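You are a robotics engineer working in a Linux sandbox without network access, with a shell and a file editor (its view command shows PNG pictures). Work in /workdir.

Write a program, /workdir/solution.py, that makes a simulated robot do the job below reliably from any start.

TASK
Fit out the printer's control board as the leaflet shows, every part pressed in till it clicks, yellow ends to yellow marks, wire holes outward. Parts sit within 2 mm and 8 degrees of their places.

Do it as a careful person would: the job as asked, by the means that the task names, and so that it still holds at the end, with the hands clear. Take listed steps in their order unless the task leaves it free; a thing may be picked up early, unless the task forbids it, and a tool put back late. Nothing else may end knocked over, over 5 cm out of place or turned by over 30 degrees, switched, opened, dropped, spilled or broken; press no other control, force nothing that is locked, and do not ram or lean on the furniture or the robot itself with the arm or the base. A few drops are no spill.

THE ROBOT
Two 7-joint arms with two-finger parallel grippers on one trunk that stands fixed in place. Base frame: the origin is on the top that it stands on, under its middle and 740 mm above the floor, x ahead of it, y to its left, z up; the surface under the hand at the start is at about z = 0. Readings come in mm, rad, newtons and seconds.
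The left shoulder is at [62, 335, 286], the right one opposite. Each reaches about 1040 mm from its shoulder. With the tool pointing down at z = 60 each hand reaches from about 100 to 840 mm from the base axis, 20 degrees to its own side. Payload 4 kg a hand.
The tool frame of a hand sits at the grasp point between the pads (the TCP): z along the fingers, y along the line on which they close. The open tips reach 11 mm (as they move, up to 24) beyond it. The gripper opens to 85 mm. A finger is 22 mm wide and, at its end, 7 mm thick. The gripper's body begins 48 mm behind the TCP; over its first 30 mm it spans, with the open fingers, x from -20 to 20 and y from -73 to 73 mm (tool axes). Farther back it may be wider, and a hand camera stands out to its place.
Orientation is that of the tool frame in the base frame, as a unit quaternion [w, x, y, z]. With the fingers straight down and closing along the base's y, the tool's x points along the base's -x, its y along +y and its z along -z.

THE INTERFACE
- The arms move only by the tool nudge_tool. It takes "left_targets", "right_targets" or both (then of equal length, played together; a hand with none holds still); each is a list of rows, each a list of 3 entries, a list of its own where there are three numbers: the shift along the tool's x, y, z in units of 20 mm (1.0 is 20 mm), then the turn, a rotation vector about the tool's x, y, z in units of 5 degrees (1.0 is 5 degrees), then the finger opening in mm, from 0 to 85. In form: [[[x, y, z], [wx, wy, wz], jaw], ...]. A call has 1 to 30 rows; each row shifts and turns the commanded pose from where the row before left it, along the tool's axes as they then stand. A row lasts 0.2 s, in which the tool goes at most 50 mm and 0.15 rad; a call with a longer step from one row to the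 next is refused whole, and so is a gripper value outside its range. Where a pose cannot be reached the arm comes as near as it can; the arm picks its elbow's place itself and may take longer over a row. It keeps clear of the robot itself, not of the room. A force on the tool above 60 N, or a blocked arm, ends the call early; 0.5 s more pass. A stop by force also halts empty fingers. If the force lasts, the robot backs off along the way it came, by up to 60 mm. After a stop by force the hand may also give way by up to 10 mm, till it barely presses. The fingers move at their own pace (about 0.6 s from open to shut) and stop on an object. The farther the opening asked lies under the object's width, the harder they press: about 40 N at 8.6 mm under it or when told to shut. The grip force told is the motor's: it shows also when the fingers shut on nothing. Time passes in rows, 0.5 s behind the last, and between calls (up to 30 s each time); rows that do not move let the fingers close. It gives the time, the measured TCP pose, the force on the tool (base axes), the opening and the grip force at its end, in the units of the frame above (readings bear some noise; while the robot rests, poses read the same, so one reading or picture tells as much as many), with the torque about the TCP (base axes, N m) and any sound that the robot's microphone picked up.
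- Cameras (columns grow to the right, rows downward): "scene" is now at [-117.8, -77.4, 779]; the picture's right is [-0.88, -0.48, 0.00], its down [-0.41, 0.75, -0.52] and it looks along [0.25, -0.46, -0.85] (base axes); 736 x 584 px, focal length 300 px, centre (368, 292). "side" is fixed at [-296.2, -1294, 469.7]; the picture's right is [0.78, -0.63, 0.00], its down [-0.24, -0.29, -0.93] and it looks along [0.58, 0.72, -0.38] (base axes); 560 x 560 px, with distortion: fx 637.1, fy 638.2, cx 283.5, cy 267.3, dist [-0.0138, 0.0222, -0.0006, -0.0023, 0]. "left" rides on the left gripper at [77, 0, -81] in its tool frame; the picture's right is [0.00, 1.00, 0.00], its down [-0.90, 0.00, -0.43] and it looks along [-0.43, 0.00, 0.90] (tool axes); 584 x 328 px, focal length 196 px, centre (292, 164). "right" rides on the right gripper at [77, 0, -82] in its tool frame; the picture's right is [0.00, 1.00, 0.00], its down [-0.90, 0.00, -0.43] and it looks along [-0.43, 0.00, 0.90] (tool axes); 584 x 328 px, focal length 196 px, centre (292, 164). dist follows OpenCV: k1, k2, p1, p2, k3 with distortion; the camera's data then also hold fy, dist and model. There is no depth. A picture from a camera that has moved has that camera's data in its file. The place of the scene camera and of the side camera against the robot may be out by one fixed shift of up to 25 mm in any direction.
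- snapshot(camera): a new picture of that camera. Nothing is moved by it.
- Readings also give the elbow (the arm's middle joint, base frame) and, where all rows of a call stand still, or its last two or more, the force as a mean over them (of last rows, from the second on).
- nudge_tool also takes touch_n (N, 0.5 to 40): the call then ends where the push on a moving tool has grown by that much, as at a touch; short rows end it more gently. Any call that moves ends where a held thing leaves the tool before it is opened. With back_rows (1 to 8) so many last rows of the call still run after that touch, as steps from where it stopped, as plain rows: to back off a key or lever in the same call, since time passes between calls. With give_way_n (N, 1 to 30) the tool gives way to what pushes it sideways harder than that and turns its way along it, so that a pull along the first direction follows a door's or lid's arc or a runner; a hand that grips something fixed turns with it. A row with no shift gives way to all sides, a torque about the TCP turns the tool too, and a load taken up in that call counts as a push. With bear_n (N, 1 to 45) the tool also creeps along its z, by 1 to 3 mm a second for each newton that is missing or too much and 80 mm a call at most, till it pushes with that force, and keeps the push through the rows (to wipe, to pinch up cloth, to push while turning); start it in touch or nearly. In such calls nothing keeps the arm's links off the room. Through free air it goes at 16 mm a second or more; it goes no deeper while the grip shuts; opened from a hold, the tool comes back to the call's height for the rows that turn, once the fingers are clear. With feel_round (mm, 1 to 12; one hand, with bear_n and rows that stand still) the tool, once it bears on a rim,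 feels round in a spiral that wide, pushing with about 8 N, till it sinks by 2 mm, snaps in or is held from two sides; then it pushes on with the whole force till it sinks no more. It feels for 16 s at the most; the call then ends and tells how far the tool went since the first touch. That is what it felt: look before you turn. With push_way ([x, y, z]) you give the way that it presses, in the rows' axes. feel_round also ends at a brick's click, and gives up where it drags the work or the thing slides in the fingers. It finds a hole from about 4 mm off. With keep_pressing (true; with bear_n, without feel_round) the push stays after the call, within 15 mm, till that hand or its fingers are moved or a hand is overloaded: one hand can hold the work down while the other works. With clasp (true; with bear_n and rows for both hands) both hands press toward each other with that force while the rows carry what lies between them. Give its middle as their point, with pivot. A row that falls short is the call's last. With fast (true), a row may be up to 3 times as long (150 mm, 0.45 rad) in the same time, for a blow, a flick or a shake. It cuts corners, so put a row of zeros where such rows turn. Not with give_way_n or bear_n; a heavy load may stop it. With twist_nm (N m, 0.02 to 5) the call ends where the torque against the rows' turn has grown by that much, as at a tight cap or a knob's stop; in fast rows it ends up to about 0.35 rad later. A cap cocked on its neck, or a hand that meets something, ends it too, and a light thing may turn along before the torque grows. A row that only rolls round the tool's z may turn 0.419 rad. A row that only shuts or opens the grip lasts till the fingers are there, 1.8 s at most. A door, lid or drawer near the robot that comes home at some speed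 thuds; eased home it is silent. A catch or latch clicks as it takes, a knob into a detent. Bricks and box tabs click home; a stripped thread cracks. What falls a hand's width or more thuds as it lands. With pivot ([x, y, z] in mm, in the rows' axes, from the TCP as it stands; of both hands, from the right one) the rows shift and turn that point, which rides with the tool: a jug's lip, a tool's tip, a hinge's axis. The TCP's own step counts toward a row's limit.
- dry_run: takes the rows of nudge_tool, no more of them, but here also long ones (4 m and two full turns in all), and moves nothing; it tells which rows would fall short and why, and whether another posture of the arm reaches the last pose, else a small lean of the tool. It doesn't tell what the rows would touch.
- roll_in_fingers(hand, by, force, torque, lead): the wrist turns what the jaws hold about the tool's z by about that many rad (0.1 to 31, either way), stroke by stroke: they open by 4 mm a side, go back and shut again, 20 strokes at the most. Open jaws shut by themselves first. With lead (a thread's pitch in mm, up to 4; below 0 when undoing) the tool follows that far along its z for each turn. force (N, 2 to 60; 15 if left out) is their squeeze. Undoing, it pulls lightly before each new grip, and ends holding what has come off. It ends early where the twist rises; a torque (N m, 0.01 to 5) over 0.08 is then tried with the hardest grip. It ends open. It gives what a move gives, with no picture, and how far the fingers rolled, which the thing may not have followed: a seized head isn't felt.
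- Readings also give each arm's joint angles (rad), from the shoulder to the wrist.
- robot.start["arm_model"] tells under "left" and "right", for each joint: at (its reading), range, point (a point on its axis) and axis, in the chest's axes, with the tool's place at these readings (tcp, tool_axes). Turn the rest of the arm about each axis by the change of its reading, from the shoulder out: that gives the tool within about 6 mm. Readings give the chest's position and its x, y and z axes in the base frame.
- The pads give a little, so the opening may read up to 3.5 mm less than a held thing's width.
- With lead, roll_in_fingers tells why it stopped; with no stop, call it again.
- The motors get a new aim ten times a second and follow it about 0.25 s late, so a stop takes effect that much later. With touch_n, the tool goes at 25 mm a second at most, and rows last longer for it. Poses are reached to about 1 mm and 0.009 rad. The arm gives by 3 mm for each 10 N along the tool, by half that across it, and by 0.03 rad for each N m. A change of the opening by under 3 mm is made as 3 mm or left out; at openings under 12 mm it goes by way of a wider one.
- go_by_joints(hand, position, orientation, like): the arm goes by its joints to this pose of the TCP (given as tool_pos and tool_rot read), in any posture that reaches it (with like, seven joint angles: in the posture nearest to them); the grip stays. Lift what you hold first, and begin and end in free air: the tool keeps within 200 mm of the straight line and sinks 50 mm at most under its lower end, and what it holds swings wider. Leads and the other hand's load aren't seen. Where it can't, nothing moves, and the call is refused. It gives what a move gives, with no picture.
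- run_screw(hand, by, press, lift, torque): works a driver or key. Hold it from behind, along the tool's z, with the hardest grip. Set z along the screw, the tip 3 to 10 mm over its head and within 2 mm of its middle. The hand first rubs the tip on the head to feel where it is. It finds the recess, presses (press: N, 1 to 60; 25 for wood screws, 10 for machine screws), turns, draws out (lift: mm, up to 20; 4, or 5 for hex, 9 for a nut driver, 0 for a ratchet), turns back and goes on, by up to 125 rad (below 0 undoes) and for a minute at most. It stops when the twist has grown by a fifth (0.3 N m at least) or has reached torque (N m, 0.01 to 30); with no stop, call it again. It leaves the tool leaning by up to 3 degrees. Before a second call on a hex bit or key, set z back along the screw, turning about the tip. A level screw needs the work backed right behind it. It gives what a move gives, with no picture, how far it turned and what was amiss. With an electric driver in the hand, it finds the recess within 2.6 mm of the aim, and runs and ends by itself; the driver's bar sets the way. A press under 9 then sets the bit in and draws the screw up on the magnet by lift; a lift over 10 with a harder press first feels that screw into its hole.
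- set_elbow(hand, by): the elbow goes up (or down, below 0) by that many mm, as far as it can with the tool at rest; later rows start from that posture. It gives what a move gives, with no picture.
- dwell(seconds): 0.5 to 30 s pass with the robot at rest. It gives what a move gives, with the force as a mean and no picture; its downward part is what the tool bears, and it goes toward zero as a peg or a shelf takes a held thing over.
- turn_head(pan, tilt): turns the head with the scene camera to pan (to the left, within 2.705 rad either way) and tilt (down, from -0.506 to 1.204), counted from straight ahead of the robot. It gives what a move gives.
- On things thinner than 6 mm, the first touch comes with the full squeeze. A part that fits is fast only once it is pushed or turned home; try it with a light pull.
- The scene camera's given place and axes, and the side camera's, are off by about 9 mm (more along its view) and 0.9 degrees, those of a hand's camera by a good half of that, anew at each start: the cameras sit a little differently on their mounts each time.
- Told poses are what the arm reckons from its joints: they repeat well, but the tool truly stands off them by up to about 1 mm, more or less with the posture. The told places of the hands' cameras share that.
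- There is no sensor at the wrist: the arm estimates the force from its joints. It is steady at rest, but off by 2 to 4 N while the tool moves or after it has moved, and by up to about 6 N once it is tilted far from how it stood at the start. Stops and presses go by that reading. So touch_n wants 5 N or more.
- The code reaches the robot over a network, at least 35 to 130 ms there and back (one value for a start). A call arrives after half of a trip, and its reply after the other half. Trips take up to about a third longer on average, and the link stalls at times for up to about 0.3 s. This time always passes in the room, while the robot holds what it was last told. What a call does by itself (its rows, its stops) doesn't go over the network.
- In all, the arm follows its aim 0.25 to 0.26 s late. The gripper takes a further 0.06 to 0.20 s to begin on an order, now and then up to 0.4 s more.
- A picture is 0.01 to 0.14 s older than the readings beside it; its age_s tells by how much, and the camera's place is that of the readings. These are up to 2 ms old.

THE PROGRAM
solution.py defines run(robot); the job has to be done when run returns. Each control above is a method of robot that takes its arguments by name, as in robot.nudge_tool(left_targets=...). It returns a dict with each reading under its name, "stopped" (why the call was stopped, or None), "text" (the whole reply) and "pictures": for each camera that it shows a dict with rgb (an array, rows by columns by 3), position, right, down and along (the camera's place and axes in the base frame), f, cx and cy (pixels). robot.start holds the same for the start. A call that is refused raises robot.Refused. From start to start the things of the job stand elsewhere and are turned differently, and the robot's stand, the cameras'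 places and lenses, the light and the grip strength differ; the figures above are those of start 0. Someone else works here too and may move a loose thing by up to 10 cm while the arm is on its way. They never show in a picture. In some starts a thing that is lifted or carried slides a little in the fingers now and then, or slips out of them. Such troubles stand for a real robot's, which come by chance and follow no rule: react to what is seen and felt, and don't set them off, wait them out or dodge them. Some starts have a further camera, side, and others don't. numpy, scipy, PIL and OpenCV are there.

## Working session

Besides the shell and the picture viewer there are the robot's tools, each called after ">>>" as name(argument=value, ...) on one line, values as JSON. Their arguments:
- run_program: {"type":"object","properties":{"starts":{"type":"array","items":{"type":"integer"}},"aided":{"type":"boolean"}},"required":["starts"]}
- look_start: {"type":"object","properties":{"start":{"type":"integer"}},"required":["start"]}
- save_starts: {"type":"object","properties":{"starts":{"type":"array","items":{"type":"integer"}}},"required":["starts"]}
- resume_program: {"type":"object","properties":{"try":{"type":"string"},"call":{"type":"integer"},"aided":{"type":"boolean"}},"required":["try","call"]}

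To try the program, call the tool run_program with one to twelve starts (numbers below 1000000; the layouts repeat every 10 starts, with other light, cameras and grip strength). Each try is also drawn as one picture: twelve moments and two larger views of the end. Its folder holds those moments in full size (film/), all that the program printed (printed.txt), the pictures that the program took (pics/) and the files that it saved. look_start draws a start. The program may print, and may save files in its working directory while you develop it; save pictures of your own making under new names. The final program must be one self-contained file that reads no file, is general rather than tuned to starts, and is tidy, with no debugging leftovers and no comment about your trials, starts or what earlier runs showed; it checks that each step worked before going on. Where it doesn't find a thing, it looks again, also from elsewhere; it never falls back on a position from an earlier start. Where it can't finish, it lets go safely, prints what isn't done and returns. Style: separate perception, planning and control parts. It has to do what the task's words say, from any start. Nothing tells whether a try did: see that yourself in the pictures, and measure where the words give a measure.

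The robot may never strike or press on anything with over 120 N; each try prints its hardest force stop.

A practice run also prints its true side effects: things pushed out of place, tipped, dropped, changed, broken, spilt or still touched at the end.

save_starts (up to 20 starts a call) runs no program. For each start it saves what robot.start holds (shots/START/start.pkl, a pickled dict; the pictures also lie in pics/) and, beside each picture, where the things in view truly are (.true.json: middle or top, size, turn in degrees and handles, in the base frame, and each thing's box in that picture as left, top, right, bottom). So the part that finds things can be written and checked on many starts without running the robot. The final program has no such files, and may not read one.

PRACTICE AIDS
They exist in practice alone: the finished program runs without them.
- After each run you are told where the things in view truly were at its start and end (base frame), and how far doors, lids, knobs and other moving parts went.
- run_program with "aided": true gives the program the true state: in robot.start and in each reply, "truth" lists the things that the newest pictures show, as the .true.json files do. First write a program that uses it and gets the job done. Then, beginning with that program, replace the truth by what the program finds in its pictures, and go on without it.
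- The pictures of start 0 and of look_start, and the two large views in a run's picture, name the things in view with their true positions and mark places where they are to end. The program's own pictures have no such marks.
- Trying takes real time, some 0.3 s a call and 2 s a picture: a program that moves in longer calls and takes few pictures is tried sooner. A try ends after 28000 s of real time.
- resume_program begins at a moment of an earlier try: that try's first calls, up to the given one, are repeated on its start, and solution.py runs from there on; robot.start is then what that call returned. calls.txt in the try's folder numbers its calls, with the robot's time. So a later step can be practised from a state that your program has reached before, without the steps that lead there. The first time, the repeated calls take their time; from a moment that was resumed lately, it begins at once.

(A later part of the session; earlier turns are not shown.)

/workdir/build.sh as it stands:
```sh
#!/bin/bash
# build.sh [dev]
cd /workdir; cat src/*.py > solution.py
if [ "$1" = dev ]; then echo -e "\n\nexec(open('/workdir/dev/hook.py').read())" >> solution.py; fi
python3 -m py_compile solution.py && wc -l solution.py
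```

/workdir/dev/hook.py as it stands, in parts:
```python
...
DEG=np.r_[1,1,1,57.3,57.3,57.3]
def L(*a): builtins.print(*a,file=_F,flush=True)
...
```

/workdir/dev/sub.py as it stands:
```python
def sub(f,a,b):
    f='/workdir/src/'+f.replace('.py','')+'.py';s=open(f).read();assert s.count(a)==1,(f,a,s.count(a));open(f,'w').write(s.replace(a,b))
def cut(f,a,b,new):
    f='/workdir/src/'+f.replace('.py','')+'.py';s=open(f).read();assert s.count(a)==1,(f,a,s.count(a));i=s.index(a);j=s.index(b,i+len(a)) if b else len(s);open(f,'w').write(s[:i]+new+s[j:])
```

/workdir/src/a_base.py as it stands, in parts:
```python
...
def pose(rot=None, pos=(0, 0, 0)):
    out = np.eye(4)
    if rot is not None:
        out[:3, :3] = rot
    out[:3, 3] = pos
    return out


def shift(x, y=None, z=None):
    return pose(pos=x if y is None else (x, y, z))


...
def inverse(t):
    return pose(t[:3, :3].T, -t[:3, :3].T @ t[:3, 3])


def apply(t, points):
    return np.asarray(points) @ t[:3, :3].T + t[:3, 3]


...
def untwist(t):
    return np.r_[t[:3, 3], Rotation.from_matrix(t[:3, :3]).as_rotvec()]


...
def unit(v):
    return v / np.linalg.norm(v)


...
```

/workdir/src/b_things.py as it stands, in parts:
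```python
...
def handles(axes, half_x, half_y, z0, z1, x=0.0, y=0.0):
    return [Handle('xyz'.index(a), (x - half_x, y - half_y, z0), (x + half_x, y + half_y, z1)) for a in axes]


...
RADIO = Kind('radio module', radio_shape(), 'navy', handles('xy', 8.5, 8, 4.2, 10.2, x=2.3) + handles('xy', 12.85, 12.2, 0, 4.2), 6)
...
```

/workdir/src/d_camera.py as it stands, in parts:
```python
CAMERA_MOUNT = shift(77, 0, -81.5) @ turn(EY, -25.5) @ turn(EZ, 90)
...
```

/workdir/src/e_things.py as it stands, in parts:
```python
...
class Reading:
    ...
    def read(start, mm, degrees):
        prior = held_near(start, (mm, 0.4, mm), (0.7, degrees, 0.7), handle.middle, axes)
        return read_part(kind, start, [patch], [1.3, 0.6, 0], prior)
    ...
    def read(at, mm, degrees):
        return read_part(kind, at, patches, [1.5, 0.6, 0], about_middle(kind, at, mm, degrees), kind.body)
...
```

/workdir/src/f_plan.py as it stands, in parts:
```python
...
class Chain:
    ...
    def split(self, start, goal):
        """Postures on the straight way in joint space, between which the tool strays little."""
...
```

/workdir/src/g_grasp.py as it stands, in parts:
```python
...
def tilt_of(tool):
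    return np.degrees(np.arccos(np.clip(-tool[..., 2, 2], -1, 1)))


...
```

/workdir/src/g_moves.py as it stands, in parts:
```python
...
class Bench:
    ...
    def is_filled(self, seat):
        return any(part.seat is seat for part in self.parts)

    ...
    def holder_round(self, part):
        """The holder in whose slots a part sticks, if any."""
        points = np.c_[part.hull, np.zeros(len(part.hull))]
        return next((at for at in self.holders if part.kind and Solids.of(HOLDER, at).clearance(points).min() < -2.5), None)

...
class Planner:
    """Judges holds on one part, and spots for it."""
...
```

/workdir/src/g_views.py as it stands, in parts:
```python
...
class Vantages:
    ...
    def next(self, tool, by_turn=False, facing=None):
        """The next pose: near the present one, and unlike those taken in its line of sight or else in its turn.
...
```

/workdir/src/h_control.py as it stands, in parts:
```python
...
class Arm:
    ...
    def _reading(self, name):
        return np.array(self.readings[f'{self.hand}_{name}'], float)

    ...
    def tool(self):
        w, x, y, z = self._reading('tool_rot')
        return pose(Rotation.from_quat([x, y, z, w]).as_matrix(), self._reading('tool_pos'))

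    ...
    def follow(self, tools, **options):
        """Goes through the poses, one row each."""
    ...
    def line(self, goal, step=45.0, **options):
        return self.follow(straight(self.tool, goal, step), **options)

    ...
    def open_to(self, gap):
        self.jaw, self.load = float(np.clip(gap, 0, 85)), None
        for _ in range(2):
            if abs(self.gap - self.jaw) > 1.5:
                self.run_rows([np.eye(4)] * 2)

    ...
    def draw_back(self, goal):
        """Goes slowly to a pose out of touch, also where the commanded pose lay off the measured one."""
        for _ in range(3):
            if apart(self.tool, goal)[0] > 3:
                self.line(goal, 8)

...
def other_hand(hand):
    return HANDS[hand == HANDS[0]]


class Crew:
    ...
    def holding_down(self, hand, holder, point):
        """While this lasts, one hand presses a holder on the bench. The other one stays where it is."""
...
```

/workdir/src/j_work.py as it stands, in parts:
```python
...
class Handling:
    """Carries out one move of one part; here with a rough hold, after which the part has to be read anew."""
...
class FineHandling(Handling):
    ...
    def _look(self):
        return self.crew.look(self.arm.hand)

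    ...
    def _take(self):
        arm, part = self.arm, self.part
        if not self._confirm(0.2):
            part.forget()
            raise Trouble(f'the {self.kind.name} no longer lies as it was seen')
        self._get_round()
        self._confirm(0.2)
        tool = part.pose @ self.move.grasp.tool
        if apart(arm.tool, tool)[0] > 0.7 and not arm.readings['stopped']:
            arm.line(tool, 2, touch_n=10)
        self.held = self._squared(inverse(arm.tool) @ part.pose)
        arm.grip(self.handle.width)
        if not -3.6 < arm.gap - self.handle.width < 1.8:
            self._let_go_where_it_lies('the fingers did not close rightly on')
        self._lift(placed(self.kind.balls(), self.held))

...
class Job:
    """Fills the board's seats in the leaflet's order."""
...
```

>>> run_program(starts=[9,19,39], aided=true)

```text
start 9: the program ran to its end; ended at 291 s after 104 calls; force stops 0; side effects: none; picture: runs/025_start9/film.png
truly, at the start (base frame, mm): stepper driver middle [336.0, -83.0, 7.0], turned -161.0 degrees; stepper driver middle [62.0, -26.0, 7.0], turned -135.0 degrees; stepper driver middle [395.0, -118.0, 11.0], turned 44.0 degrees; stepper driver middle [329.0, -255.0, 11.0], turned -117.0 degrees; extruder driver middle [151.0, -114.0, 7.0], turned 76.0 degrees; blade fuse middle [251.0, -604.0, 3.0], turned -84.0 degrees; blade fuse middle [347.0, 13.0, 3.0], turned 165.0 degrees; blade fuse middle [44.0, -252.0, 3.0], turned -162.0 degrees; wide terminal block middle [334.0, 141.0, 7.0], turned -4.0 degrees; wide terminal block middle [385.0, -252.0, 7.0], turned 122.0 degrees; narrow terminal block middle [306.0, 75.0, 6.0], turned 87.0 degrees; narrow terminal block middle [358.0, -185.0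, 6.0], turned 154.0 degrees; plug-in relay middle [141.0, 207.0, 8.0], turned 74.0 degrees; radio module middle [243.0, -350.0, 16.0], turned 89.0 degrees; fan bridge middle [371.0, -547.0, 16.0], turned -72.0 degrees; leaflet middle [541.0, -163.0, 133.0], turned -94.0 degrees
truly, at the end (base frame, mm): stepper driver middle [336.0, -83.0, 7.0], turned -161.0 degrees; stepper driver middle [62.0, -26.0, 7.0], turned -135.0 degrees; stepper driver middle [395.0, -118.0, 11.0], turned 44.0 degrees; stepper driver middle [329.0, -255.0, 11.0], turned -117.0 degrees; extruder driver middle [151.0, -114.0, 7.0], turned 76.0 degrees; blade fuse middle [251.0, -604.0, 3.0], turned -84.0 degrees; blade fuse middle [347.0, 13.0, 3.0], turned 165.0 degrees; blade fuse middle [44.0, -252.0, 3.0], turned -162.0 degrees; wide terminal block middle [334.0, 141.0, 7.0], turned -4.0 degrees; wide terminal block middle [385.0, -252.0, 7.0], turned 122.0 degrees; narrow terminal block middle [306.0, 75.0, 6.0], turned 87.0 degrees; narrow terminal block middle [358.0, -185.0, 6.0], turned 154.0 degrees; plug-in relay middle [141.0, 207.0, 8.0], turned 74.0 degrees; radio module middle [249.0, -352.0, 16.0], turned 87.0 degrees; fan bridge middle [371.0, -547.0, 16.0], turned -72.0 degrees; new fan middle [205.0, 600.0, 8.0], turned -82.0 degrees
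Not fitted: E (extruder driver), Z2 (stepper driver), Z1 (stepper driver), Y (stepper driver), X (stepper driver), 20A (20 A fuse), 15A (15 A fuse), 10A (10 A fuse), RELAY (relay), RADIO (radio module), FAN (narrow terminal block), HOT END (narrow terminal block), BED (wide terminal block), POWER (wide terminal block), FANS (fan bridge)
real 1 troubles 197s cpu 61s sim 291s views 28 calls 104 mem 303

start 19: the program ran to its end; ended at 421 s after 158 calls; force stops 0; side effects: none; picture: runs/025_start19/film.png
truly, at the start (base frame, mm): stepper driver middle [336.0, -83.0, 7.0], turned -161.0 degrees; stepper driver middle [62.0, -26.0, 7.0], turned -135.0 degrees; stepper driver middle [395.0, -118.0, 11.0], turned 44.0 degrees; stepper driver middle [329.0, -255.0, 11.0], turned -117.0 degrees; extruder driver middle [151.0, -114.0, 7.0], turned 76.0 degrees; blade fuse middle [251.0, -604.0, 3.0], turned -84.0 degrees; blade fuse middle [347.0, 13.0, 3.0], turned 165.0 degrees; blade fuse middle [44.0, -252.0, 3.0], turned -162.0 degrees; wide terminal block middle [334.0, 141.0, 7.0], turned -4.0 degrees; wide terminal block middle [385.0, -252.0, 7.0], turned 122.0 degrees; narrow terminal block middle [306.0, 75.0, 6.0], turned 87.0 degrees; narrow terminal block middle [358.0, -185.0, 6.0], turned 154.0 degrees; plug-in relay middle [141.0, 207.0, 8.0], turned 74.0 degrees; radio module middle [243.0, -350.0, 16.0], turned 89.0 degrees; fan bridge middle [371.0, -547.0, 16.0], turned -72.0 degrees; leaflet middle [541.0, -163.0, 133.0], turned -94.0 degrees
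truly, at the end (base frame, mm): stepper driver middle [336.0, -83.0, 7.0], turned -161.0 degrees; stepper driver middle [62.0, -26.0, 7.0], turned -135.0 degrees; stepper driver middle [395.0, -118.0, 11.0], turned 44.0 degrees; stepper driver middle [329.0, -255.0, 11.0], turned -117.0 degrees; extruder driver middle [151.0, -114.0, 7.0], turned 76.0 degrees; blade fuse middle [251.0, -604.0, 3.0], turned -84.0 degrees; blade fuse middle [347.0, 13.0, 3.0], turned 165.0 degrees; blade fuse middle [44.0, -252.0, 3.0], turned -162.0 degrees; wide terminal block middle [334.0, 141.0, 7.0], turned -4.0 degrees; wide terminal block middle [385.0, -252.0, 7.0], turned 122.0 degrees; narrow terminal block middle [306.0, 75.0, 6.0], turned 87.0 degrees; narrow terminal block middle [358.0, -185.0, 6.0], turned 154.0 degrees; plug-in relay middle [141.0, 207.0, 8.0], turned 74.0 degrees; radio module middle [244.0, -350.0, 17.0], turned 89.0 degrees; fan bridge middle [371.0, -547.0, 16.0], turned -72.0 degrees; new fan middle [205.0, 600.0, 8.0], turned -82.0 degrees
Not fitted: E (extruder driver), Z2 (stepper driver), Z1 (stepper driver), Y (stepper driver), X (stepper driver), 20A (20 A fuse), 15A (15 A fuse), 10A (10 A fuse), RELAY (relay), RADIO (radio module), FAN (narrow terminal block), HOT END (narrow terminal block), BED (wide terminal block), POWER (wide terminal block), FANS (fan bridge)
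real 1 troubles 322s cpu 115s sim 421s views 44 calls 158 mem 291

start 39: the program ran to its end; ended at 342 s after 127 calls; force stops 0; side effects: none; picture: runs/025_start39/film.png
truly, at the start (base frame, mm): stepper driver middle [336.0, -83.0, 7.0], turned -161.0 degrees; stepper driver middle [395.0, -118.0, 11.0], turned 44.0 degrees; stepper driver middle [329.0, -255.0, 11.0], turned -117.0 degrees; extruder driver middle [151.0, -114.0, 7.0], turned 76.0 degrees; blade fuse middle [251.0, -604.0, 3.0], turned -84.0 degrees; blade fuse middle [347.0, 13.0, 3.0], turned 165.0 degrees; blade fuse middle [44.0, -252.0, 3.0], turned -162.0 degrees; wide terminal block middle [334.0, 141.0, 7.0], turned -4.0 degrees; wide terminal block middle [385.0, -252.0, 7.0], turned 122.0 degrees; narrow terminal block middle [306.0, 75.0, 6.0], turned 87.0 degrees; narrow terminal block middle [358.0, -185.0, 6.0], turned 154.0 degrees; plug-in relay middle [141.0, 207.0, 8.0], turned 74.0 degrees; radio module middle [243.0, -350.0, 16.0], turned 89.0 degrees; fan bridge middle [371.0, -547.0, 16.0], turned -72.0 degrees; leaflet middle [541.0, -163.0, 133.0], turned -94.0 degrees; thing middle [554.0, 280.0, 83.0], turned 90.0 degrees
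truly, at the end (base frame, mm): stepper driver middle [336.0, -83.0, 7.0], turned -161.0 degrees; stepper driver middle [395.0, -118.0, 11.0], turned 44.0 degrees; stepper driver middle [329.0, -255.0, 11.0], turned -117.0 degrees; extruder driver middle [151.0, -114.0, 7.0], turned 76.0 degrees; blade fuse middle [251.0, -604.0, 3.0], turned -84.0 degrees; blade fuse middle [347.0, 13.0, 3.0], turned 165.0 degrees; blade fuse middle [44.0, -252.0, 3.0], turned -162.0 degrees; wide terminal block middle [334.0, 141.0, 7.0], turned -4.0 degrees; wide terminal block middle [385.0, -252.0, 7.0], turned 122.0 degrees; narrow terminal block middle [306.0, 75.0, 6.0], turned 87.0 degrees; narrow terminal block middle [358.0, -185.0, 6.0], turned 154.0 degrees; plug-in relay middle [141.0, 207.0, 8.0], turned 74.0 degrees; radio module middle [244.0, -350.0, 18.0], turned 89.0 degrees; fan bridge middle [371.0, -547.0, 16.0], turned -72.0 degrees; new fan middle [205.0, 600.0, 8.0], turned -82.0 degrees; broken fan middle [305.0, 600.0, 8.0], turned -102.0 degrees
Not fitted: E (extruder driver), Z2 (stepper driver), Z1 (stepper driver), Y (stepper driver), X (stepper driver), 20A (20 A fuse), 15A (15 A fuse), 10A (10 A fuse), RELAY (relay), RADIO (radio module), FAN (narrow terminal block), HOT END (narrow terminal block), BED (wide terminal block), POWER (wide terminal block), FANS (fan bridge)
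real 1 troubles 217s cpu 57s sim 342s views 26 calls 127 mem 297
```

```bash
cd /workdir; for s in 9 19 39; do n=$(grep -n "MOVE" runs/025_start$s/log.txt | tail -1 | cut -d: -f1); echo == $s; W=150 dev/lg 25.$s $n $((n)) ;  tail -32 runs/025_start$s/log.txt | grep -v " go " | sed -e 's/  */ /g' | cut -c1-150 | head -24; done
```

```text
== 9
 MOVE d007_plan RADIO radio module [243. -350.1 15.8] left h0 tilt 12>12 cost 12.9 [4. 4.] SEAT 1.3s pad [-0.2 0. 26.4]
 #80 231 nu2 l [ 132.2 -180. 57.6] F [ 3.1 -1.4 -1.7] g 85.3 _views<calibrate
 view 25 _views<calibrate
 #82 232 nu2 l [ 132.7 -179.7 108. ] F [ 2.7 0.9 -0.6] g 85.3 _views<calibrate
 #85 238 nu1 l [197.3 -97.9 93.5] F [ 1.7 -2.1 -1.6] g 85.3 _views<calibrate
 view 26 _views<calibrate
 CAL d008_cal [-3.2 1.2 0. -0.2 0.1 -0.1] board [ 245.6 -180.1 25.6 -0. 0. -0.1] 0.6 10.8s
 CAL d009_cal [-3.2 1.2 0.1 -0.2 0.1 -0.1] board [ 245.6 -180.1 25.6 -0. 0. -0. ] 0.6 7.3s
 #87 258 nu2 l [197.4 -97.9 93.5] F [ 1.8 -1.8 -1.6] g 28.9 open_to<_reach
 #88 259 nu1 l [197.6 -97.6 113.8] F [ 2.4 -1.2 -2.2] g 28.9 _reach<carry_out
 #91 267 nu1 l [ 240.9 -338.1 82.5] F [ 2.4 -0.9 -1.7] g 28.9 _reach<carry_out
 view 27 _confirm<_take
 CONF d010_conf 27 [ 0.3 -0.1 -0. ] 0.1deg expl 0.63 TRUE radio module d[-0.3 0.2 0.2] yaw89.0 tilt0
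 #93 270 nu7 l [ 240.7 -344.5 47.2] F [ 1.3 -1.9 -1.1] g 28.9 {'touch_n': 11} feel_along<_get_round
 view 28 _confirm<_take
 CONF d011_conf 28 [ 0.1 0.1 -0. ] 0.4deg expl 0.59 TRUE radio module d[-0.4 0.1 0.2] yaw89.0 tilt0
 #95 272 nu3 l [ 240.7 -345.1 48.9] F [ 0.4 -2.2 0.1] g 8.1 stopped in row 3 (left hand): the held thing left the tool; the commanded pose is now the 
 #96 274 nu2 l [ 240.9 -345. 48.7] F [ 1.2 -2.1 -0.8] g 28.9 open_to<_let_go_where_it_lies
 #97 276 nu5 l [ 241.6 -337.9 84. ] F [ 1.7 -2.3 -1.9] g 28.9 draw_back<_let_go_where_it_lies
!!! RADIO: the fingers did not close rightly on the unread part
 #98 277 nu1 l [ 241.2 -337.1 113.4] F [ 1. -2. -2.2] g 28.9 park<finish
 #104 291 nu1 r [ 170. -740. 379.5] F [-1. 0.2 -0.8] g 85.3 park<finish
!!! Not fitted: E (extruder driver), Z2 (stepper driver), Z1 (stepper driver), Y (stepper driver), X (stepper driver), 20A (20 A fuse), 15A (15 A fuse
!!! real 1 troubles 197s cpu 61s sim 291s views 28 calls 104 mem 303
== 19
 MOVE d014_plan RADIO radio module [243.2 -350.3 15.9] left h0 tilt 12>12 cost 12.9 [4. 4.] SEAT 1.1s pad [-0.2 0. 26.4]
 view 43 _confirm<_take
 CONF d018_conf 43 [ 0.1 0.1 -0. ] 0.5deg expl 0.63 TRUE radio module d[ 1.1 -0.1 0.1] yaw89.0 tilt0
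 #136 375 nu3 l [ 239.6 -344.8 46.9] F [-0.6 -0.7 -0.6] g 16.8 grip<_take
 #137 376 nu2 r [ 170.4 -739.9 379.7] F [ 0.8 -0.3 -1.7] g 0.0 open_to<holding_down
 #141 394 nu2 r [ 222. -406.5 56.7] F [ 2.6 -0.6 0.5] g 0.0 holding_down<__enter__
 #142 395 nu6 r [ 222.1 -407. 33.5] F [ 2.7 -0.7 0.7] g 0.0 {'touch_n': 10} holding_down<__enter__
 #143 397 nu4 r [ 221.7 -408.4 30.6] F [ 4.1 5. 40.6] g 0.0 {'bear_n': 45.0} press<press
 PRESS [-0.4 -1.4 -2.9] 2.0deg None None
 view 44 _po<_lift
 #145 398 nu3 l [ 237.7 -345. 47.1] F [-0.8 -3. -6.9] g 16.8 step<_po
 helper [ 221.7 -408.3 30.7] [ 1. -1.3 47.5] M [ 0.1 -0.1 0.1] [-0.3 -1.9 -0.1 -3.4 -0. 0.7]
 #146 399 nu3 l [ 241.9 -345. 49.4] F [ 0.1 -4.4 -12.1] g 16.3 step<_po
 helper [ 221.7 -408.1 30.7] [ 0.8 -1.3 47.4] M [-0.1 0. 0. ] [-0.7 2.3 -2.4 3.4 0.1 -0.7]
 #147 400 nu3 l [ 237.1 -344.9 58. ] F [-1.8 -0.6 -1.4] g 7.2 stopped in row 3 (left hand): the held thing left the tool; the commanded pose is now th
 helper [ 221.8 -408. 30.6] [ 1.4 -0.9 47.4] M [ 0.2 -0.1 0.1] [ -2.4 -2.5 -10.8 -4.2 -0.2 0.9]
 REFUSED nudge_tool row 1 steps farther than a row can; nothing moved
 #149 402 nu4 r [ 222.5 -409.8 38.8] F [ 1.7 -1.1 -0.4] g 0.0 draw_back<holding_down
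 #150 403 nu3 r [ 221.4 -407.2 57.1] F [ 1.7 -2. -1.3] g 0.0 draw_back<holding_down
 #151 404 nu2 r [ 220.7 -407.1 107.9] F [ 2. -1. -1.4] g 0.0 park<holding_down
!!! RADIO: nudge_tool was refused: row 1 steps farther than a row can; nothing moved
 #153 408 nu2 l [ 237. -344.4 117.9] F [-0.5 -0.4 -1.5] g 7.2 park<finish
!!! Not fitted: E (extruder driver), Z2 (stepper driver), Z1 (stepper driver), Y (stepper driver), X (stepper driver), 20A (20 A fuse), 15A (15 A fuse
!!! real 1 troubles 322s cpu 115s sim 421s views 44 calls 158 mem 291
== 39
 MOVE d005_plan RADIO radio module [243.4 -350.9 15.9] left h0 tilt 12>12 cost 12.9 [4. 4.] SEAT 1.3s pad [-0.2 0. 26.4]
 view 24 _po<_lift
 #106 313 nu3 l [ 241.4 -345.8 47.4] F [ 0.1 0.5 -3.6] g 16.7 step<_po
 helper [ 222. -408.5 31.2] [ 2.8 -1.2 46.9] M [-0.1 0.1 0. ] [-2.2 -0.2 -0.4 0. 4.2 0.1]
 #107 314 nu3 l [ 241.7 -347.9 48.5] F [ -1.4 1.9 -10.3] g 16.7 step<_po
 helper [ 221.9 -408.5 31.2] [ 2.9 -1.2 46.8] M [-0.2 0.1 -0.1] [-4.5 0.1 -1. 0.3 8. -0.4]
 #108 315 nu3 l [ 241.5 -349.8 49.6] F [-3.7 0.9 -7.3] g 16.7 step<_po
 helper [ 221.9 -408.5 31.2] [ 2.9 -1.5 46.8] M [0.3 0. 0.1] [-6.6 -0.1 -1.7 -0.3 12.3 -0.1]
 view 25 step<_po
 #110 316 nu3 l [ 243. -355.5 58.3] F [0.4 0.5 3. ] g 7.1 stopped in row 1 (left hand): the held thing left the tool; the commanded pose is now the me
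 helper [ 221.9 -408.4 31.2] [ 2.3 -0.4 46.4] M [-0. -0. 0.1] [-14. 1.4 -9. -0.1 12.7 -0.2]
 #111 318 nu3 l [ 242.1 -354.7 54.9] F [-0.9 1.2 3.9] g 7.1 step<_po
 helper [ 221.9 -408.4 31.1] [ 1.1 -0.3 46.7] M [-0.2 -0.2 0.2] [-12.5 0.5 -5.9 -0.2 16.2 0. ]
 #112 319 nu3 l [ 241. -352.2 53.5] F [ 0.9 -1.1 -0.7] g 7.1 step<_po
 helper [ 221.9 -408.5 31.1] [ 0.9 -0.3 46.3] M [0.3 0.1 0.1] [-9.7 -0.6 -5. 0.3 14.3 -0.2]
 view 26 step<_po
 REFUSED nudge_tool row 1 steps farther than a row can; nothing moved
 #115 320 nu4 r [ 221.8 -410.4 38. ] F [-0.1 1.3 0.1] g 0.0 draw_back<holding_down
 #116 322 nu3 r [ 222.6 -407.6 57.4] F [-0.5 1.1 1.8] g 0.0 draw_back<holding_down
 #117 323 nu2 r [ 222.6 -481.4 109.3] F [1.8 1.6 1.5] g 0.0 park<holding_down
 #119 326 nu1 r [ 171.1 -739.8 380. ] F [ 1.6 1.7 -0.8] g 0.0 park<holding_down
!!! RADIO: nudge_tool was refused: row 1 steps farther than a row can; nothing moved
 #120 327 nu2 l [ 262.8 -330.2 115.9] F [ 0.3 1.1 -1.4] g 7.1 park<finish
 #126 341 nu1 l [170.6 740.1 379.7] F [0.5 0. 2.1] g 7.1 park<finish
 #127 342 nu1 r [ 170.8 -739.9 380. ] F [ 2. 2.2 -0.6] g 0.0 park<finish
```

```bash
cd /workdir; cat > /tmp/e.py <<'E'
exec(open('/workdir/dev/sub.py').read())
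sub('j_work','''            arm.line(tool, 2, touch_n=10)
        self.held''','''            arm.line(tool, 2, touch_n=10)
        if self.bench.holder_round(part) is not None:
            arm.line(shift(0, 0, -6) @ arm.tool, 0.7, touch_n=7)
            arm.line(shift(0, 0, 0.5) @ arm.tool)
        self.held''')
E
python3 /tmp/e.py; cp dev/extra_base.py dev/extra.py; cat >> dev/extra.py <<'E'

# ---- experiment: radio out of the holder
K=int(os.getcwd().split('start')[-1])
def _ns(s): return next((x for x in s.spent if x.label=='RADIO' and not s.bench.is_filled(x) and s.spent[x]<1),None)
Job._next_seat=_ns
class Done(Exception): pass
STEADYING_FORCE=45.0
def _pc(self,hand,grasp):
    inward = unit((self.holder[:3, 3] - self.part.centre) * (1, 1, 0))
    bulk = apply(self.part.pose @ grasp.tool, [(0, 0, -150), CAMERA_MOUNT[:3, 3]]) - self.part.centre
    return (bulk @ inward).max() / 15 + 30*(grasp.handle is not RADIO.handles[{9:2,19:1,39:2}[K]]) + 6 * (inward @ self.motions[hand].chain.shoulder > 0) + 4+tilt_of(self.part.pose@grasp.tool)/3
Planner._pull_cost=_pc
def _po(s,holder):
    a=s.arm;t0=a.tool;b=s.crew.arms[other_hand(a.hand)]
    c=s.part.centre;L('held',untwist(s.held)*DEG)
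    def step(T,look=False):
        r=a.follow([T]*3);L('      helper',b.tool[:3,3],b.force,'M',a._reading('moment'),untwist(inverse(t0)@a.tool)*DEG)
        if look: s._look()
        if a.gap<a.held_gap-3: s._look();raise Done()
    with s.crew.holding_down(other_hand(a.hand), holder, s.part.centre):
        s._look()
        if K==39:
            for i in range(1,9): step(shift(-2*i,0,3)@t0,i%3==0)
            t1=a.tool
            for z in (3,6,9,12,15): step(shift(0,0,z)@t1,z%6==0)
        else:
            for i in range(1,13): step(shift(0,0,2*i)@t0,i%4==0)
        s._look();a.open_to(38);a.draw_back(shift(0,0,25)@a.tool);s._look()
    raise Done()
Handling._pull_out=_po
E
./build.sh dev
```

```text
3394 solution.py
```

>>> run_program(starts=[9,19,39])

```text
start 9: the program ran to its end; ended at 287 s after 101 calls; force stops 0; side effects: none; picture: runs/026_start9/film.png
truly, at the start (base frame, mm): stepper driver middle [336.0, -83.0, 7.0], turned -161.0 degrees; stepper driver middle [62.0, -26.0, 7.0], turned -135.0 degrees; stepper driver middle [395.0, -118.0, 11.0], turned 44.0 degrees; stepper driver middle [329.0, -255.0, 11.0], turned -117.0 degrees; extruder driver middle [151.0, -114.0, 7.0], turned 76.0 degrees; blade fuse middle [251.0, -604.0, 3.0], turned -84.0 degrees; blade fuse middle [347.0, 13.0, 3.0], turned 165.0 degrees; blade fuse middle [44.0, -252.0, 3.0], turned -162.0 degrees; wide terminal block middle [334.0, 141.0, 7.0], turned -4.0 degrees; wide terminal block middle [385.0, -252.0, 7.0], turned 122.0 degrees; narrow terminal block middle [306.0, 75.0, 6.0], turned 87.0 degrees; narrow terminal block middle [358.0, -185.0, 6.0], turned 154.0 degrees; plug-in relay middle [141.0, 207.0, 8.0], turned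 74.0 degrees; radio module middle [243.0, -350.0, 16.0], turned 89.0 degrees; fan bridge middle [371.0, -547.0, 16.0], turned -72.0 degrees; leaflet middle [541.0, -163.0, 133.0], turned -94.0 degrees
truly, at the end (base frame, mm): stepper driver middle [336.0, -83.0, 7.0], turned -161.0 degrees; stepper driver middle [62.0, -26.0, 7.0], turned -135.0 degrees; stepper driver middle [395.0, -118.0, 11.0], turned 44.0 degrees; stepper driver middle [329.0, -255.0, 11.0], turned -117.0 degrees; extruder driver middle [151.0, -114.0, 7.0], turned 76.0 degrees; blade fuse middle [251.0, -604.0, 3.0], turned -84.0 degrees; blade fuse middle [347.0, 13.0, 3.0], turned 165.0 degrees; blade fuse middle [44.0, -252.0, 3.0], turned -162.0 degrees; wide terminal block middle [334.0, 141.0, 7.0], turned -4.0 degrees; wide terminal block middle [385.0, -252.0, 7.0], turned 122.0 degrees; narrow terminal block middle [306.0, 75.0, 6.0], turned 87.0 degrees; narrow terminal block middle [358.0, -185.0, 6.0], turned 154.0 degrees; plug-in relay middle [141.0, 207.0, 8.0], turned 74.0 degrees; radio module middle [243.0, -350.0, 16.0], turned 89.0 degrees; fan bridge middle [371.0, -547.0, 16.0], turned -72.0 degrees; new fan middle [205.0, 600.0, 8.0], turned -82.0 degrees
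Not fitted: E (extruder driver), Z2 (stepper driver), Z1 (stepper driver), Y (stepper driver), X (stepper driver), 20A (20 A fuse), 15A (15 A fuse), 10A (10 A fuse), RELAY (relay), RADIO (radio module), FAN (narrow terminal block), HOT END (narrow terminal block), BED (wide terminal block), POWER (wide terminal block), FANS (fan bridge)
real 1 troubles 199s cpu 46s sim 287s views 27 calls 101 mem 302

start 19: the program ran to its end; ended at 367 s after 147 calls; force stops 0; side effects: none; picture: runs/026_start19/film.png
truly, at the start (base frame, mm): stepper driver middle [336.0, -83.0, 7.0], turned -161.0 degrees; stepper driver middle [62.0, -26.0, 7.0], turned -135.0 degrees; stepper driver middle [395.0, -118.0, 11.0], turned 44.0 degrees; stepper driver middle [329.0, -255.0, 11.0], turned -117.0 degrees; extruder driver middle [151.0, -114.0, 7.0], turned 76.0 degrees; blade fuse middle [251.0, -604.0, 3.0], turned -84.0 degrees; blade fuse middle [347.0, 13.0, 3.0], turned 165.0 degrees; blade fuse middle [44.0, -252.0, 3.0], turned -162.0 degrees; wide terminal block middle [334.0, 141.0, 7.0], turned -4.0 degrees; wide terminal block middle [385.0, -252.0, 7.0], turned 122.0 degrees; narrow terminal block middle [306.0, 75.0, 6.0], turned 87.0 degrees; narrow terminal block middle [358.0, -185.0, 6.0], turned 154.0 degrees; plug-in relay middle [141.0, 207.0, 8.0], turned 74.0 degrees; radio module middle [243.0, -350.0, 16.0], turned 89.0 degrees; fan bridge middle [371.0, -547.0, 16.0], turned -72.0 degrees; leaflet middle [541.0, -163.0, 133.0], turned -94.0 degrees
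truly, at the end (base frame, mm): stepper driver middle [336.0, -83.0, 7.0], turned -161.0 degrees; stepper driver middle [62.0, -26.0, 7.0], turned -135.0 degrees; stepper driver middle [395.0, -118.0, 11.0], turned 44.0 degrees; stepper driver middle [329.0, -255.0, 11.0], turned -117.0 degrees; extruder driver middle [151.0, -114.0, 7.0], turned 76.0 degrees; blade fuse middle [251.0, -604.0, 3.0], turned -84.0 degrees; blade fuse middle [347.0, 13.0, 3.0], turned 165.0 degrees; blade fuse middle [44.0, -252.0, 3.0], turned -162.0 degrees; wide terminal block middle [334.0, 141.0, 7.0], turned -4.0 degrees; wide terminal block middle [385.0, -252.0, 7.0], turned 122.0 degrees; narrow terminal block middle [306.0, 75.0, 6.0], turned 87.0 degrees; narrow terminal block middle [358.0, -185.0, 6.0], turned 154.0 degrees; plug-in relay middle [141.0, 207.0, 8.0], turned 74.0 degrees; radio module middle [243.0, -350.0, 16.0], turned 89.0 degrees; fan bridge middle [371.0, -547.0, 16.0], turned -72.0 degrees; new fan middle [205.0, 600.0, 8.0], turned -82.0 degrees
Not fitted: E (extruder driver), Z2 (stepper driver), Z1 (stepper driver), Y (stepper driver), X (stepper driver), 20A (20 A fuse), 15A (15 A fuse), 10A (10 A fuse), RELAY (relay), RADIO (radio module), FAN (narrow terminal block), HOT END (narrow terminal block), BED (wide terminal block), POWER (wide terminal block), FANS (fan bridge)
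real 1 troubles 251s cpu 62s sim 367s views 37 calls 147 mem 291

start 39: the program ran to its end; ended at 383 s after 162 calls; force stops 0; side effects: none; picture: runs/026_start39/film.png
truly, at the start (base frame, mm): stepper driver middle [336.0, -83.0, 7.0], turned -161.0 degrees; stepper driver middle [395.0, -118.0, 11.0], turned 44.0 degrees; stepper driver middle [329.0, -255.0, 11.0], turned -117.0 degrees; extruder driver middle [151.0, -114.0, 7.0], turned 76.0 degrees; blade fuse middle [251.0, -604.0, 3.0], turned -84.0 degrees; blade fuse middle [347.0, 13.0, 3.0], turned 165.0 degrees; blade fuse middle [44.0, -252.0, 3.0], turned -162.0 degrees; wide terminal block middle [334.0, 141.0, 7.0], turned -4.0 degrees; wide terminal block middle [385.0, -252.0, 7.0], turned 122.0 degrees; narrow terminal block middle [306.0, 75.0, 6.0], turned 87.0 degrees; narrow terminal block middle [358.0, -185.0, 6.0], turned 154.0 degrees; plug-in relay middle [141.0, 207.0, 8.0], turned 74.0 degrees; radio module middle [243.0, -350.0, 16.0], turned 89.0 degrees; fan bridge middle [371.0, -547.0, 16.0], turned -72.0 degrees; leaflet middle [541.0, -163.0, 133.0], turned -94.0 degrees; thing middle [554.0, 280.0, 83.0], turned 90.0 degrees
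truly, at the end (base frame, mm): stepper driver middle [336.0, -83.0, 7.0], turned -161.0 degrees; stepper driver middle [62.0, -26.0, 7.0], turned -135.0 degrees; stepper driver middle [395.0, -118.0, 11.0], turned 44.0 degrees; stepper driver middle [329.0, -255.0, 11.0], turned -117.0 degrees; extruder driver middle [151.0, -114.0, 7.0], turned 76.0 degrees; blade fuse middle [251.0, -604.0, 3.0], turned -84.0 degrees; blade fuse middle [347.0, 13.0, 3.0], turned 165.0 degrees; blade fuse middle [44.0, -252.0, 3.0], turned -162.0 degrees; wide terminal block middle [334.0, 141.0, 7.0], turned -4.0 degrees; wide terminal block middle [385.0, -252.0, 7.0], turned 122.0 degrees; narrow terminal block middle [306.0, 75.0, 6.0], turned 87.0 degrees; narrow terminal block middle [358.0, -185.0, 6.0], turned 154.0 degrees; plug-in relay middle [141.0, 207.0, 8.0], turned 74.0 degrees; radio module middle [229.0, -349.0, 13.0], turned 93.0 degrees; fan bridge middle [371.0, -547.0, 16.0], turned -72.0 degrees; new fan middle [205.0, 600.0, 8.0], turned -82.0 degrees
Not fitted: E (extruder driver), Z2 (stepper driver), Z1 (stepper driver), Y (stepper driver), X (stepper driver), 20A (20 A fuse), 15A (15 A fuse), 10A (10 A fuse), RELAY (relay), RADIO (radio module), FAN (narrow terminal block), HOT END (narrow terminal block), BED (wide terminal block), POWER (wide terminal block), FANS (fan bridge)
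~~~~~~~~~~~~~~~~~~~~~~^^
  File "solution.py", line 3048, in carry_out
    self._take()
    ~~~~~~~~~~^^
  File "solution.py", line 3175, in _take
    self._lift(placed(self.kind.balls(), self.held))
    ~~~~~~~~~~^^^^^^^^^^^^^^^^^^^^^^^^^^^^^^^^^^^^^^
  File "solution.py", line 3084, in _lift
    self._pull_out(holder)
    ~~~~~~~~~~~~~~^^^^^^^^
  File "<string>", line 55, in _po
<run_path>.Done

real 1 troubles 272s cpu 56s sim 383s views 37 calls 162 mem 294
```

```bash
cd /workdir; for s in 9 19 39; do n=$(grep -n "MOVE" runs/026_start$s/log.txt | tail -1 | cut -d: -f1); echo == $s; W=150 dev/lg 26.$s $n $((n)) ; n=$(grep -n "_get_round" runs/026_start$s/log.txt | tail -1 | cut -d: -f1); W=140 dev/lg 26.$s $n $((n+50)) | grep -v " go \|park\|view\|real\|Not fit" | head -40; done
```

```text
== 9
 MOVE d007_plan RADIO radio module [242.9 -350. 15.9] left h2 tilt 4>4 cost 13.7 [2.3 4.] SEAT 0.9s pad [-0.2 -0. 23.3]
 #94 272 nu7 l [242.4 -345.5 36.2] F [1.5 -2.8 -0.4] g 37.7 t11 feel_along<_get_round
 #95 274 nu5 l [243. -344.6 72.2] F [4.1 -1.4 -2.9] g 37.7 draw_back<_let_go_where_it_lies
!!! RADIO: the fingers did not get round the unread part
== 19
 MOVE d010_plan RADIO radio module [242.7 -350.4 15.8] left h1 tilt 0>0 cost 13.9 [4. 4.] SEAT 0.9s pad [0.2 0. 23.3]
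 #133 345 nu7 l [240.2 -349.6 44.4] F [0.3 0.9 0.3] g 27.6 t11 feel_along<_get_round
 CONF d014_conf 37 [-0.1 -0.5 0.] 0.5deg expl 0.78 
 #135 348 nu9 l [240.3 -349.7 37.9] F [0.5 0.8 0.2] g 27.6 t7 _take
 #136 348 nu1 l [240.3 -349.8 38.1] F [0.5 0.8 0.] g 27.6 _take
 #137 350 nu3 l [240.3 -349.8 38.3] F [0.5 0.8 0.] g 24.5 grip<_take
 #139 353 nu5 l [240.1 -350. 74.4] F [-0.1 2.3 -0.4] g 28.3 draw_back<_let_go_where_it_lies
!!! RADIO: the fingers did not close rightly on the unread part
== 39
 MOVE d008_plan RADIO radio module [242.7 -350.9 15.9] left h2 tilt 4>4 cost 13.7 [2.3 4.] SEAT 1.0s pad [-0.2 -0. 23.3]
 #117 324 nu7 l [242.8 -349.2 38.6] F [-1.5 1.1 4.4] g 37.5 t11 feel_along<_get_round
 CONF d012_conf 30 [0.2 0.2 -0.] 0.1deg expl 0.51 
 #119 325 nu2 l [243.7 -348.5 39.4] F [-1.3 1. 3.7] g 37.5 t10 _take
 #120 328 nu9 l [243.8 -349.2 35.8] F [-0.9 2.1 5.3] g 37.5 t7 _take
 #121 328 nu1 l [243.8 -349.2 35.8] F [-0.9 2.1 5.4] g 37.5 _take
 #122 330 nu3 l [242.9 -350. 37.1] F [-3.1 3.1 6.5] g 26.0 grip<_take
held [0.5 0. 22. 125.1 -125.1 -4.7]
 #125 339 nu2 r [231.7 -428.4 57.9] F [3.2 0.9 0.1] g 0.0 holding_down<__enter__
 #126 341 nu7 r [232.1 -428.9 34.] F [2.2 -0.2 -0.1] g 0.0 t10 holding_down<__enter__
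 #127 342 nu4 r [232.6 -429.6 31.4] F [3.3 1.5 44.5] g 0.0 {'bear_n': 45.0} press<press
 PRESS [0.5 -0.7 -2.6] 2.0deg None None
 #129 344 nu3 l [242.8 -350.1 37.1] F [0.7 0.9 1.9] g 26.0 step<_po
 helper [232.6 -429.7 31.4] [3.3 1.1 47.4] M [-0.2 -0.3 -0.] [-0.1 -0.1 0. 0. 0. 0.]
 #130 345 nu3 l [242.5 -350.1 37.2] F [4.6 -1.8 -1.8] g 26.0 step<_po
 helper [232.6 -429.6 31.3] [3.3 1.2 47.1] M [-0.3 -0.4 -0.] [-0.1 -0.4 -0.1 -0.3 0. -0.1]
 #131 346 nu3 l [241.3 -349.6 37.5] F [9.7 -7. -7.8] g 26.0 step<_po
 helper [232.2 -429.4 31.3] [4.1 3.1 47.1] M [-0.3 -0.5 0.1] [0.4 -1.6 -0.4 -0.9 -0.1 -0.2]
 #133 348 nu3 l [238.2 -348.7 38.] F [14.3 -7.6 -9.7] g 26.0 step<_po
 helper [230.5 -428.4 31.1] [-0.1 3.6 47.] M [-0. -0.3 0.2] [1.2 -4.7 -1. -0.3 0.3 -0.5]
 #134 349 nu3 l [235.3 -348. 38.7] F [16.8 -5. -10.] g 26.0 step<_po
 helper [229. -428.1 31.2] [-4.1 3.4 45.1] M [0.1 -0.4 0.4] [1.8 -7.6 -1.7 0.3 0.3 -0.2]
 #135 350 nu3 l [233.2 -347.6 39.3] F [18.5 -1.9 -10.4] g 26.0 step<_po
 helper [228.3 -427.8 31.2] [-5.1 3.5 44.7] M [0.3 -0.2 0.4] [2.2 -9.7 -2.4 -0.3 0.2 -0.3]
 #137 351 nu3 l [231.4 -347.8 39.9] F [20.6 2.6 -10.3] g 26.0 step<_po
 helper [227.8 -427.8 31.2] [-6.6 3.1 44.4] M [0.2 -0.2 0.5] [1.9 -11.5 -2.9 -0.3 0.6 -0.3]
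 #138 353 nu3 l [229.6 -347.6 40.5] F [22.7 7.1 -9.5] g 26.0 step<_po
 helper [227.1 -428.1 31.3] [-8.2 2.5 44.2] M [0.1 -0.2 0.5] [2. -13.3 -3.5 -0.3 0.2 0.]
 #139 354 nu3 l [228.1 -347.8 40.9] F [21.6 5.6 -10.3] g 26.0 step<_po
 helper [226.7 -428.3 31.3] [-9.4 2. 44.] M [0.1 -0.1 0.5] [1.8 -14.8 -3.9 -0.2 0.2 0.2]
 #140 355 nu3 l [208.5 -356.5 60.] F [-0.3 0.7 1.1] g 26.0 step<_po
 helper [226.8 -428.5 31.2] [-9.2 1.5 43.9] M [0. -0. 0.1] [-8.4 -34.4 -22.3 1.7 -1.3 1.6]
 #142 356 nu3 l [230. -348.3 49.3] F [0.6 0.8 1.5] g 26.0 step<_po
 helper [227.3 -428.6 31.2] [-7.8 1.2 44.5] M [-0.1 0.2 0.1] [0.7 -12.9 -12.3 -0.3 0.3 -0.2]
 #143 358 nu3 l [229.5 -348.1 52.6] F [0.9 1.7 0.3] g 26.0 step<_po
 helper [227.9 -428.6 31.2] [-6.8 1.4 45.] M [-0.2 0.1 0.1] [0.6 -13.4 -15.6 -0.3 0.3 -0.2]
 #145 359 nu3 l [229.4 -347.5 55.5] F [-0.9 0.2 1.7] g 26.0 step<_po
 helper [228.3 -428.7 31.2] [-5.9 1.6 45.3] M [0.1 -0.2 0.] [1. -13.5 -18.5 -0.3 0.3 -0.2]
 #148 362 nu4 l [229.6 -347.4 81.1] F [-1.3 1.2 -0.4] g 38.1 draw_back<_po
 #150 363 nu4 r [233.4 -432.1 39.1] F [3. 0. -0.4] g 0.0 draw_back<holding_down
 #151 364 nu3 r [233.9 -428.8 57.6] F [2.2 0.6 -2.6] g 0.0 draw_back<holding_down
```

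```bash
cd /workdir && ls && wc -l src/* && cat build.sh && cat dev/extra_base.py && diff dev/extra.py dev/extra_base.py
```

```text
__pycache__
build.sh
dev
kin0.py
listtruth.py
mont.py
pics
runs
shots
solution.py
src
start0
    94 src/a_base.py
   115 src/b_shapes.py
   198 src/b_things.py
   243 src/c_fit.py
    93 src/d_camera.py
   226 src/e_scene.py
   360 src/e_things.py
   434 src/f_plan.py
   124 src/g_grasp.py
   443 src/g_moves.py
   101 src/g_views.py
   270 src/h_control.py
   325 src/i_scout.py
   365 src/j_work.py
  3391 total
#!/bin/bash
# build.sh [dev]
cd /workdir; cat src/*.py > solution.py
if [ "$1" = dev ]; then echo -e "\n\nexec(open('/workdir/dev/hook.py').read())" >> solution.py; fi
python3 -m py_compile solution.py && wc -l solution.py
wrap(FineHandling,'_offset',lambda r,t,s,g:L('   depth',np.round(r[1],1),'at',untwist(inverse(g)@s.arm.tool@s.held)*DEG))
_rel=Handling._release
def _r(s,o,about=None):
    if about is not None: L('   final',untwist(inverse(about)@s.arm.tool@s.held)*DEG,'open',o)
    _rel(s,o,about)
Handling._release=_r
wrap(G,'way_up',lambda r,t,*a:len(r)>1 and L('   WAYUP',r[0],f'{t:.1f}s'))
def _sh(m,t,P):
    n=D('shift',(P.bench,P.motions,P.hand_costs,P.part,m))
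    if m is None: return L(' MOVE rough none',n,P.part.name,P.part.centre,f'{t:.1f}s')
    L(' MOVE rough',n,P.part.name,P.part.centre,m.hand,f'tilt {tilt_of(m.start@m.grasp.tool):.0f} w {m.grasp.handle.width:.1f} cost {m.cost:.1f}',m.end[:2,3],f'{t:.1f}s',_truth(P.part.centre))
wrap(ShiftPlanner,'next_move',_sh)
LIMIT=3300
_nm=Job._next_move
def _n(s,seat):
    if time.time()-_T0>LIMIT: raise RuntimeError('time limit')
    if s.spent[seat]>13: s.spent[seat]=99
    try: _nm(s,seat)
    except (ValueError,cv2.error): print(traceback.format_exc()[-900:]);raise
Job._next_move=_n
_gj=Arm._go_by_joints
def _g(s,q):
    q0=s.joints;n=_S['calls'];r=_gj(s,q)
    if _S['calls']>n+1 or np.abs(s.joints-q).max()>0.45: L('    JOINTS',s.hand,'refused' if _S['calls']>n+1 else 'other',q0.round(2).tolist(),q.round(2).tolist(),s.joints.round(2).tolist(),s.gap)
    return r
Arm._go_by_joints=_g
27,56d26
< 
< # ---- experiment: radio out of the holder
< K=int(os.getcwd().split('start')[-1])
< def _ns(s): return next((x for x in s.spent if x.label=='RADIO' and not s.bench.is_filled(x) and s.spent[x]<1),None)
< Job._next_seat=_ns
< class Done(Exception): pass
< STEADYING_FORCE=45.0
< def _pc(self,hand,grasp):
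<     inward = unit((self.holder[:3, 3] - self.part.centre) * (1, 1, 0))
<     bulk = apply(self.part.pose @ grasp.tool, [(0, 0, -150), CAMERA_MOUNT[:3, 3]]) - self.part.centre
<     return (bulk @ inward).max() / 15 + 30*(grasp.handle is not RADIO.handles[{9:2,19:1,39:2}[K]]) + 6 * (inward @ self.motions[hand].chain.shoulder > 0) + 4+tilt_of(self.part.pose@grasp.tool)/3
< Planner._pull_cost=_pc
< def _po(s,holder):
<     a=s.arm;t0=a.tool;b=s.crew.arms[other_hand(a.hand)]
<     c=s.part.centre;L('held',untwist(s.held)*DEG)
<     def step(T,look=False):
<         r=a.follow([T]*3);L('      helper',b.tool[:3,3],b.force,'M',a._reading('moment'),untwist(inverse(t0)@a.tool)*DEG)
<         if look: s._look()
<         if a.gap<a.held_gap-3: s._look();raise Done()
<     with s.crew.holding_down(other_hand(a.hand), holder, s.part.centre):
<         s._look()
<         if K==39:
<             for i in range(1,9): step(shift(-2*i,0,3)@t0,i%3==0)
<             t1=a.tool
<             for z in (3,6,9,12,15): step(shift(0,0,z)@t1,z%6==0)
<         else:
<             for i in range(1,13): step(shift(0,0,2*i)@t0,i%4==0)
<         s._look();a.open_to(38);a.draw_back(shift(0,0,25)@a.tool);s._look()
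<     raise Done()
< Handling._pull_out=_po
```

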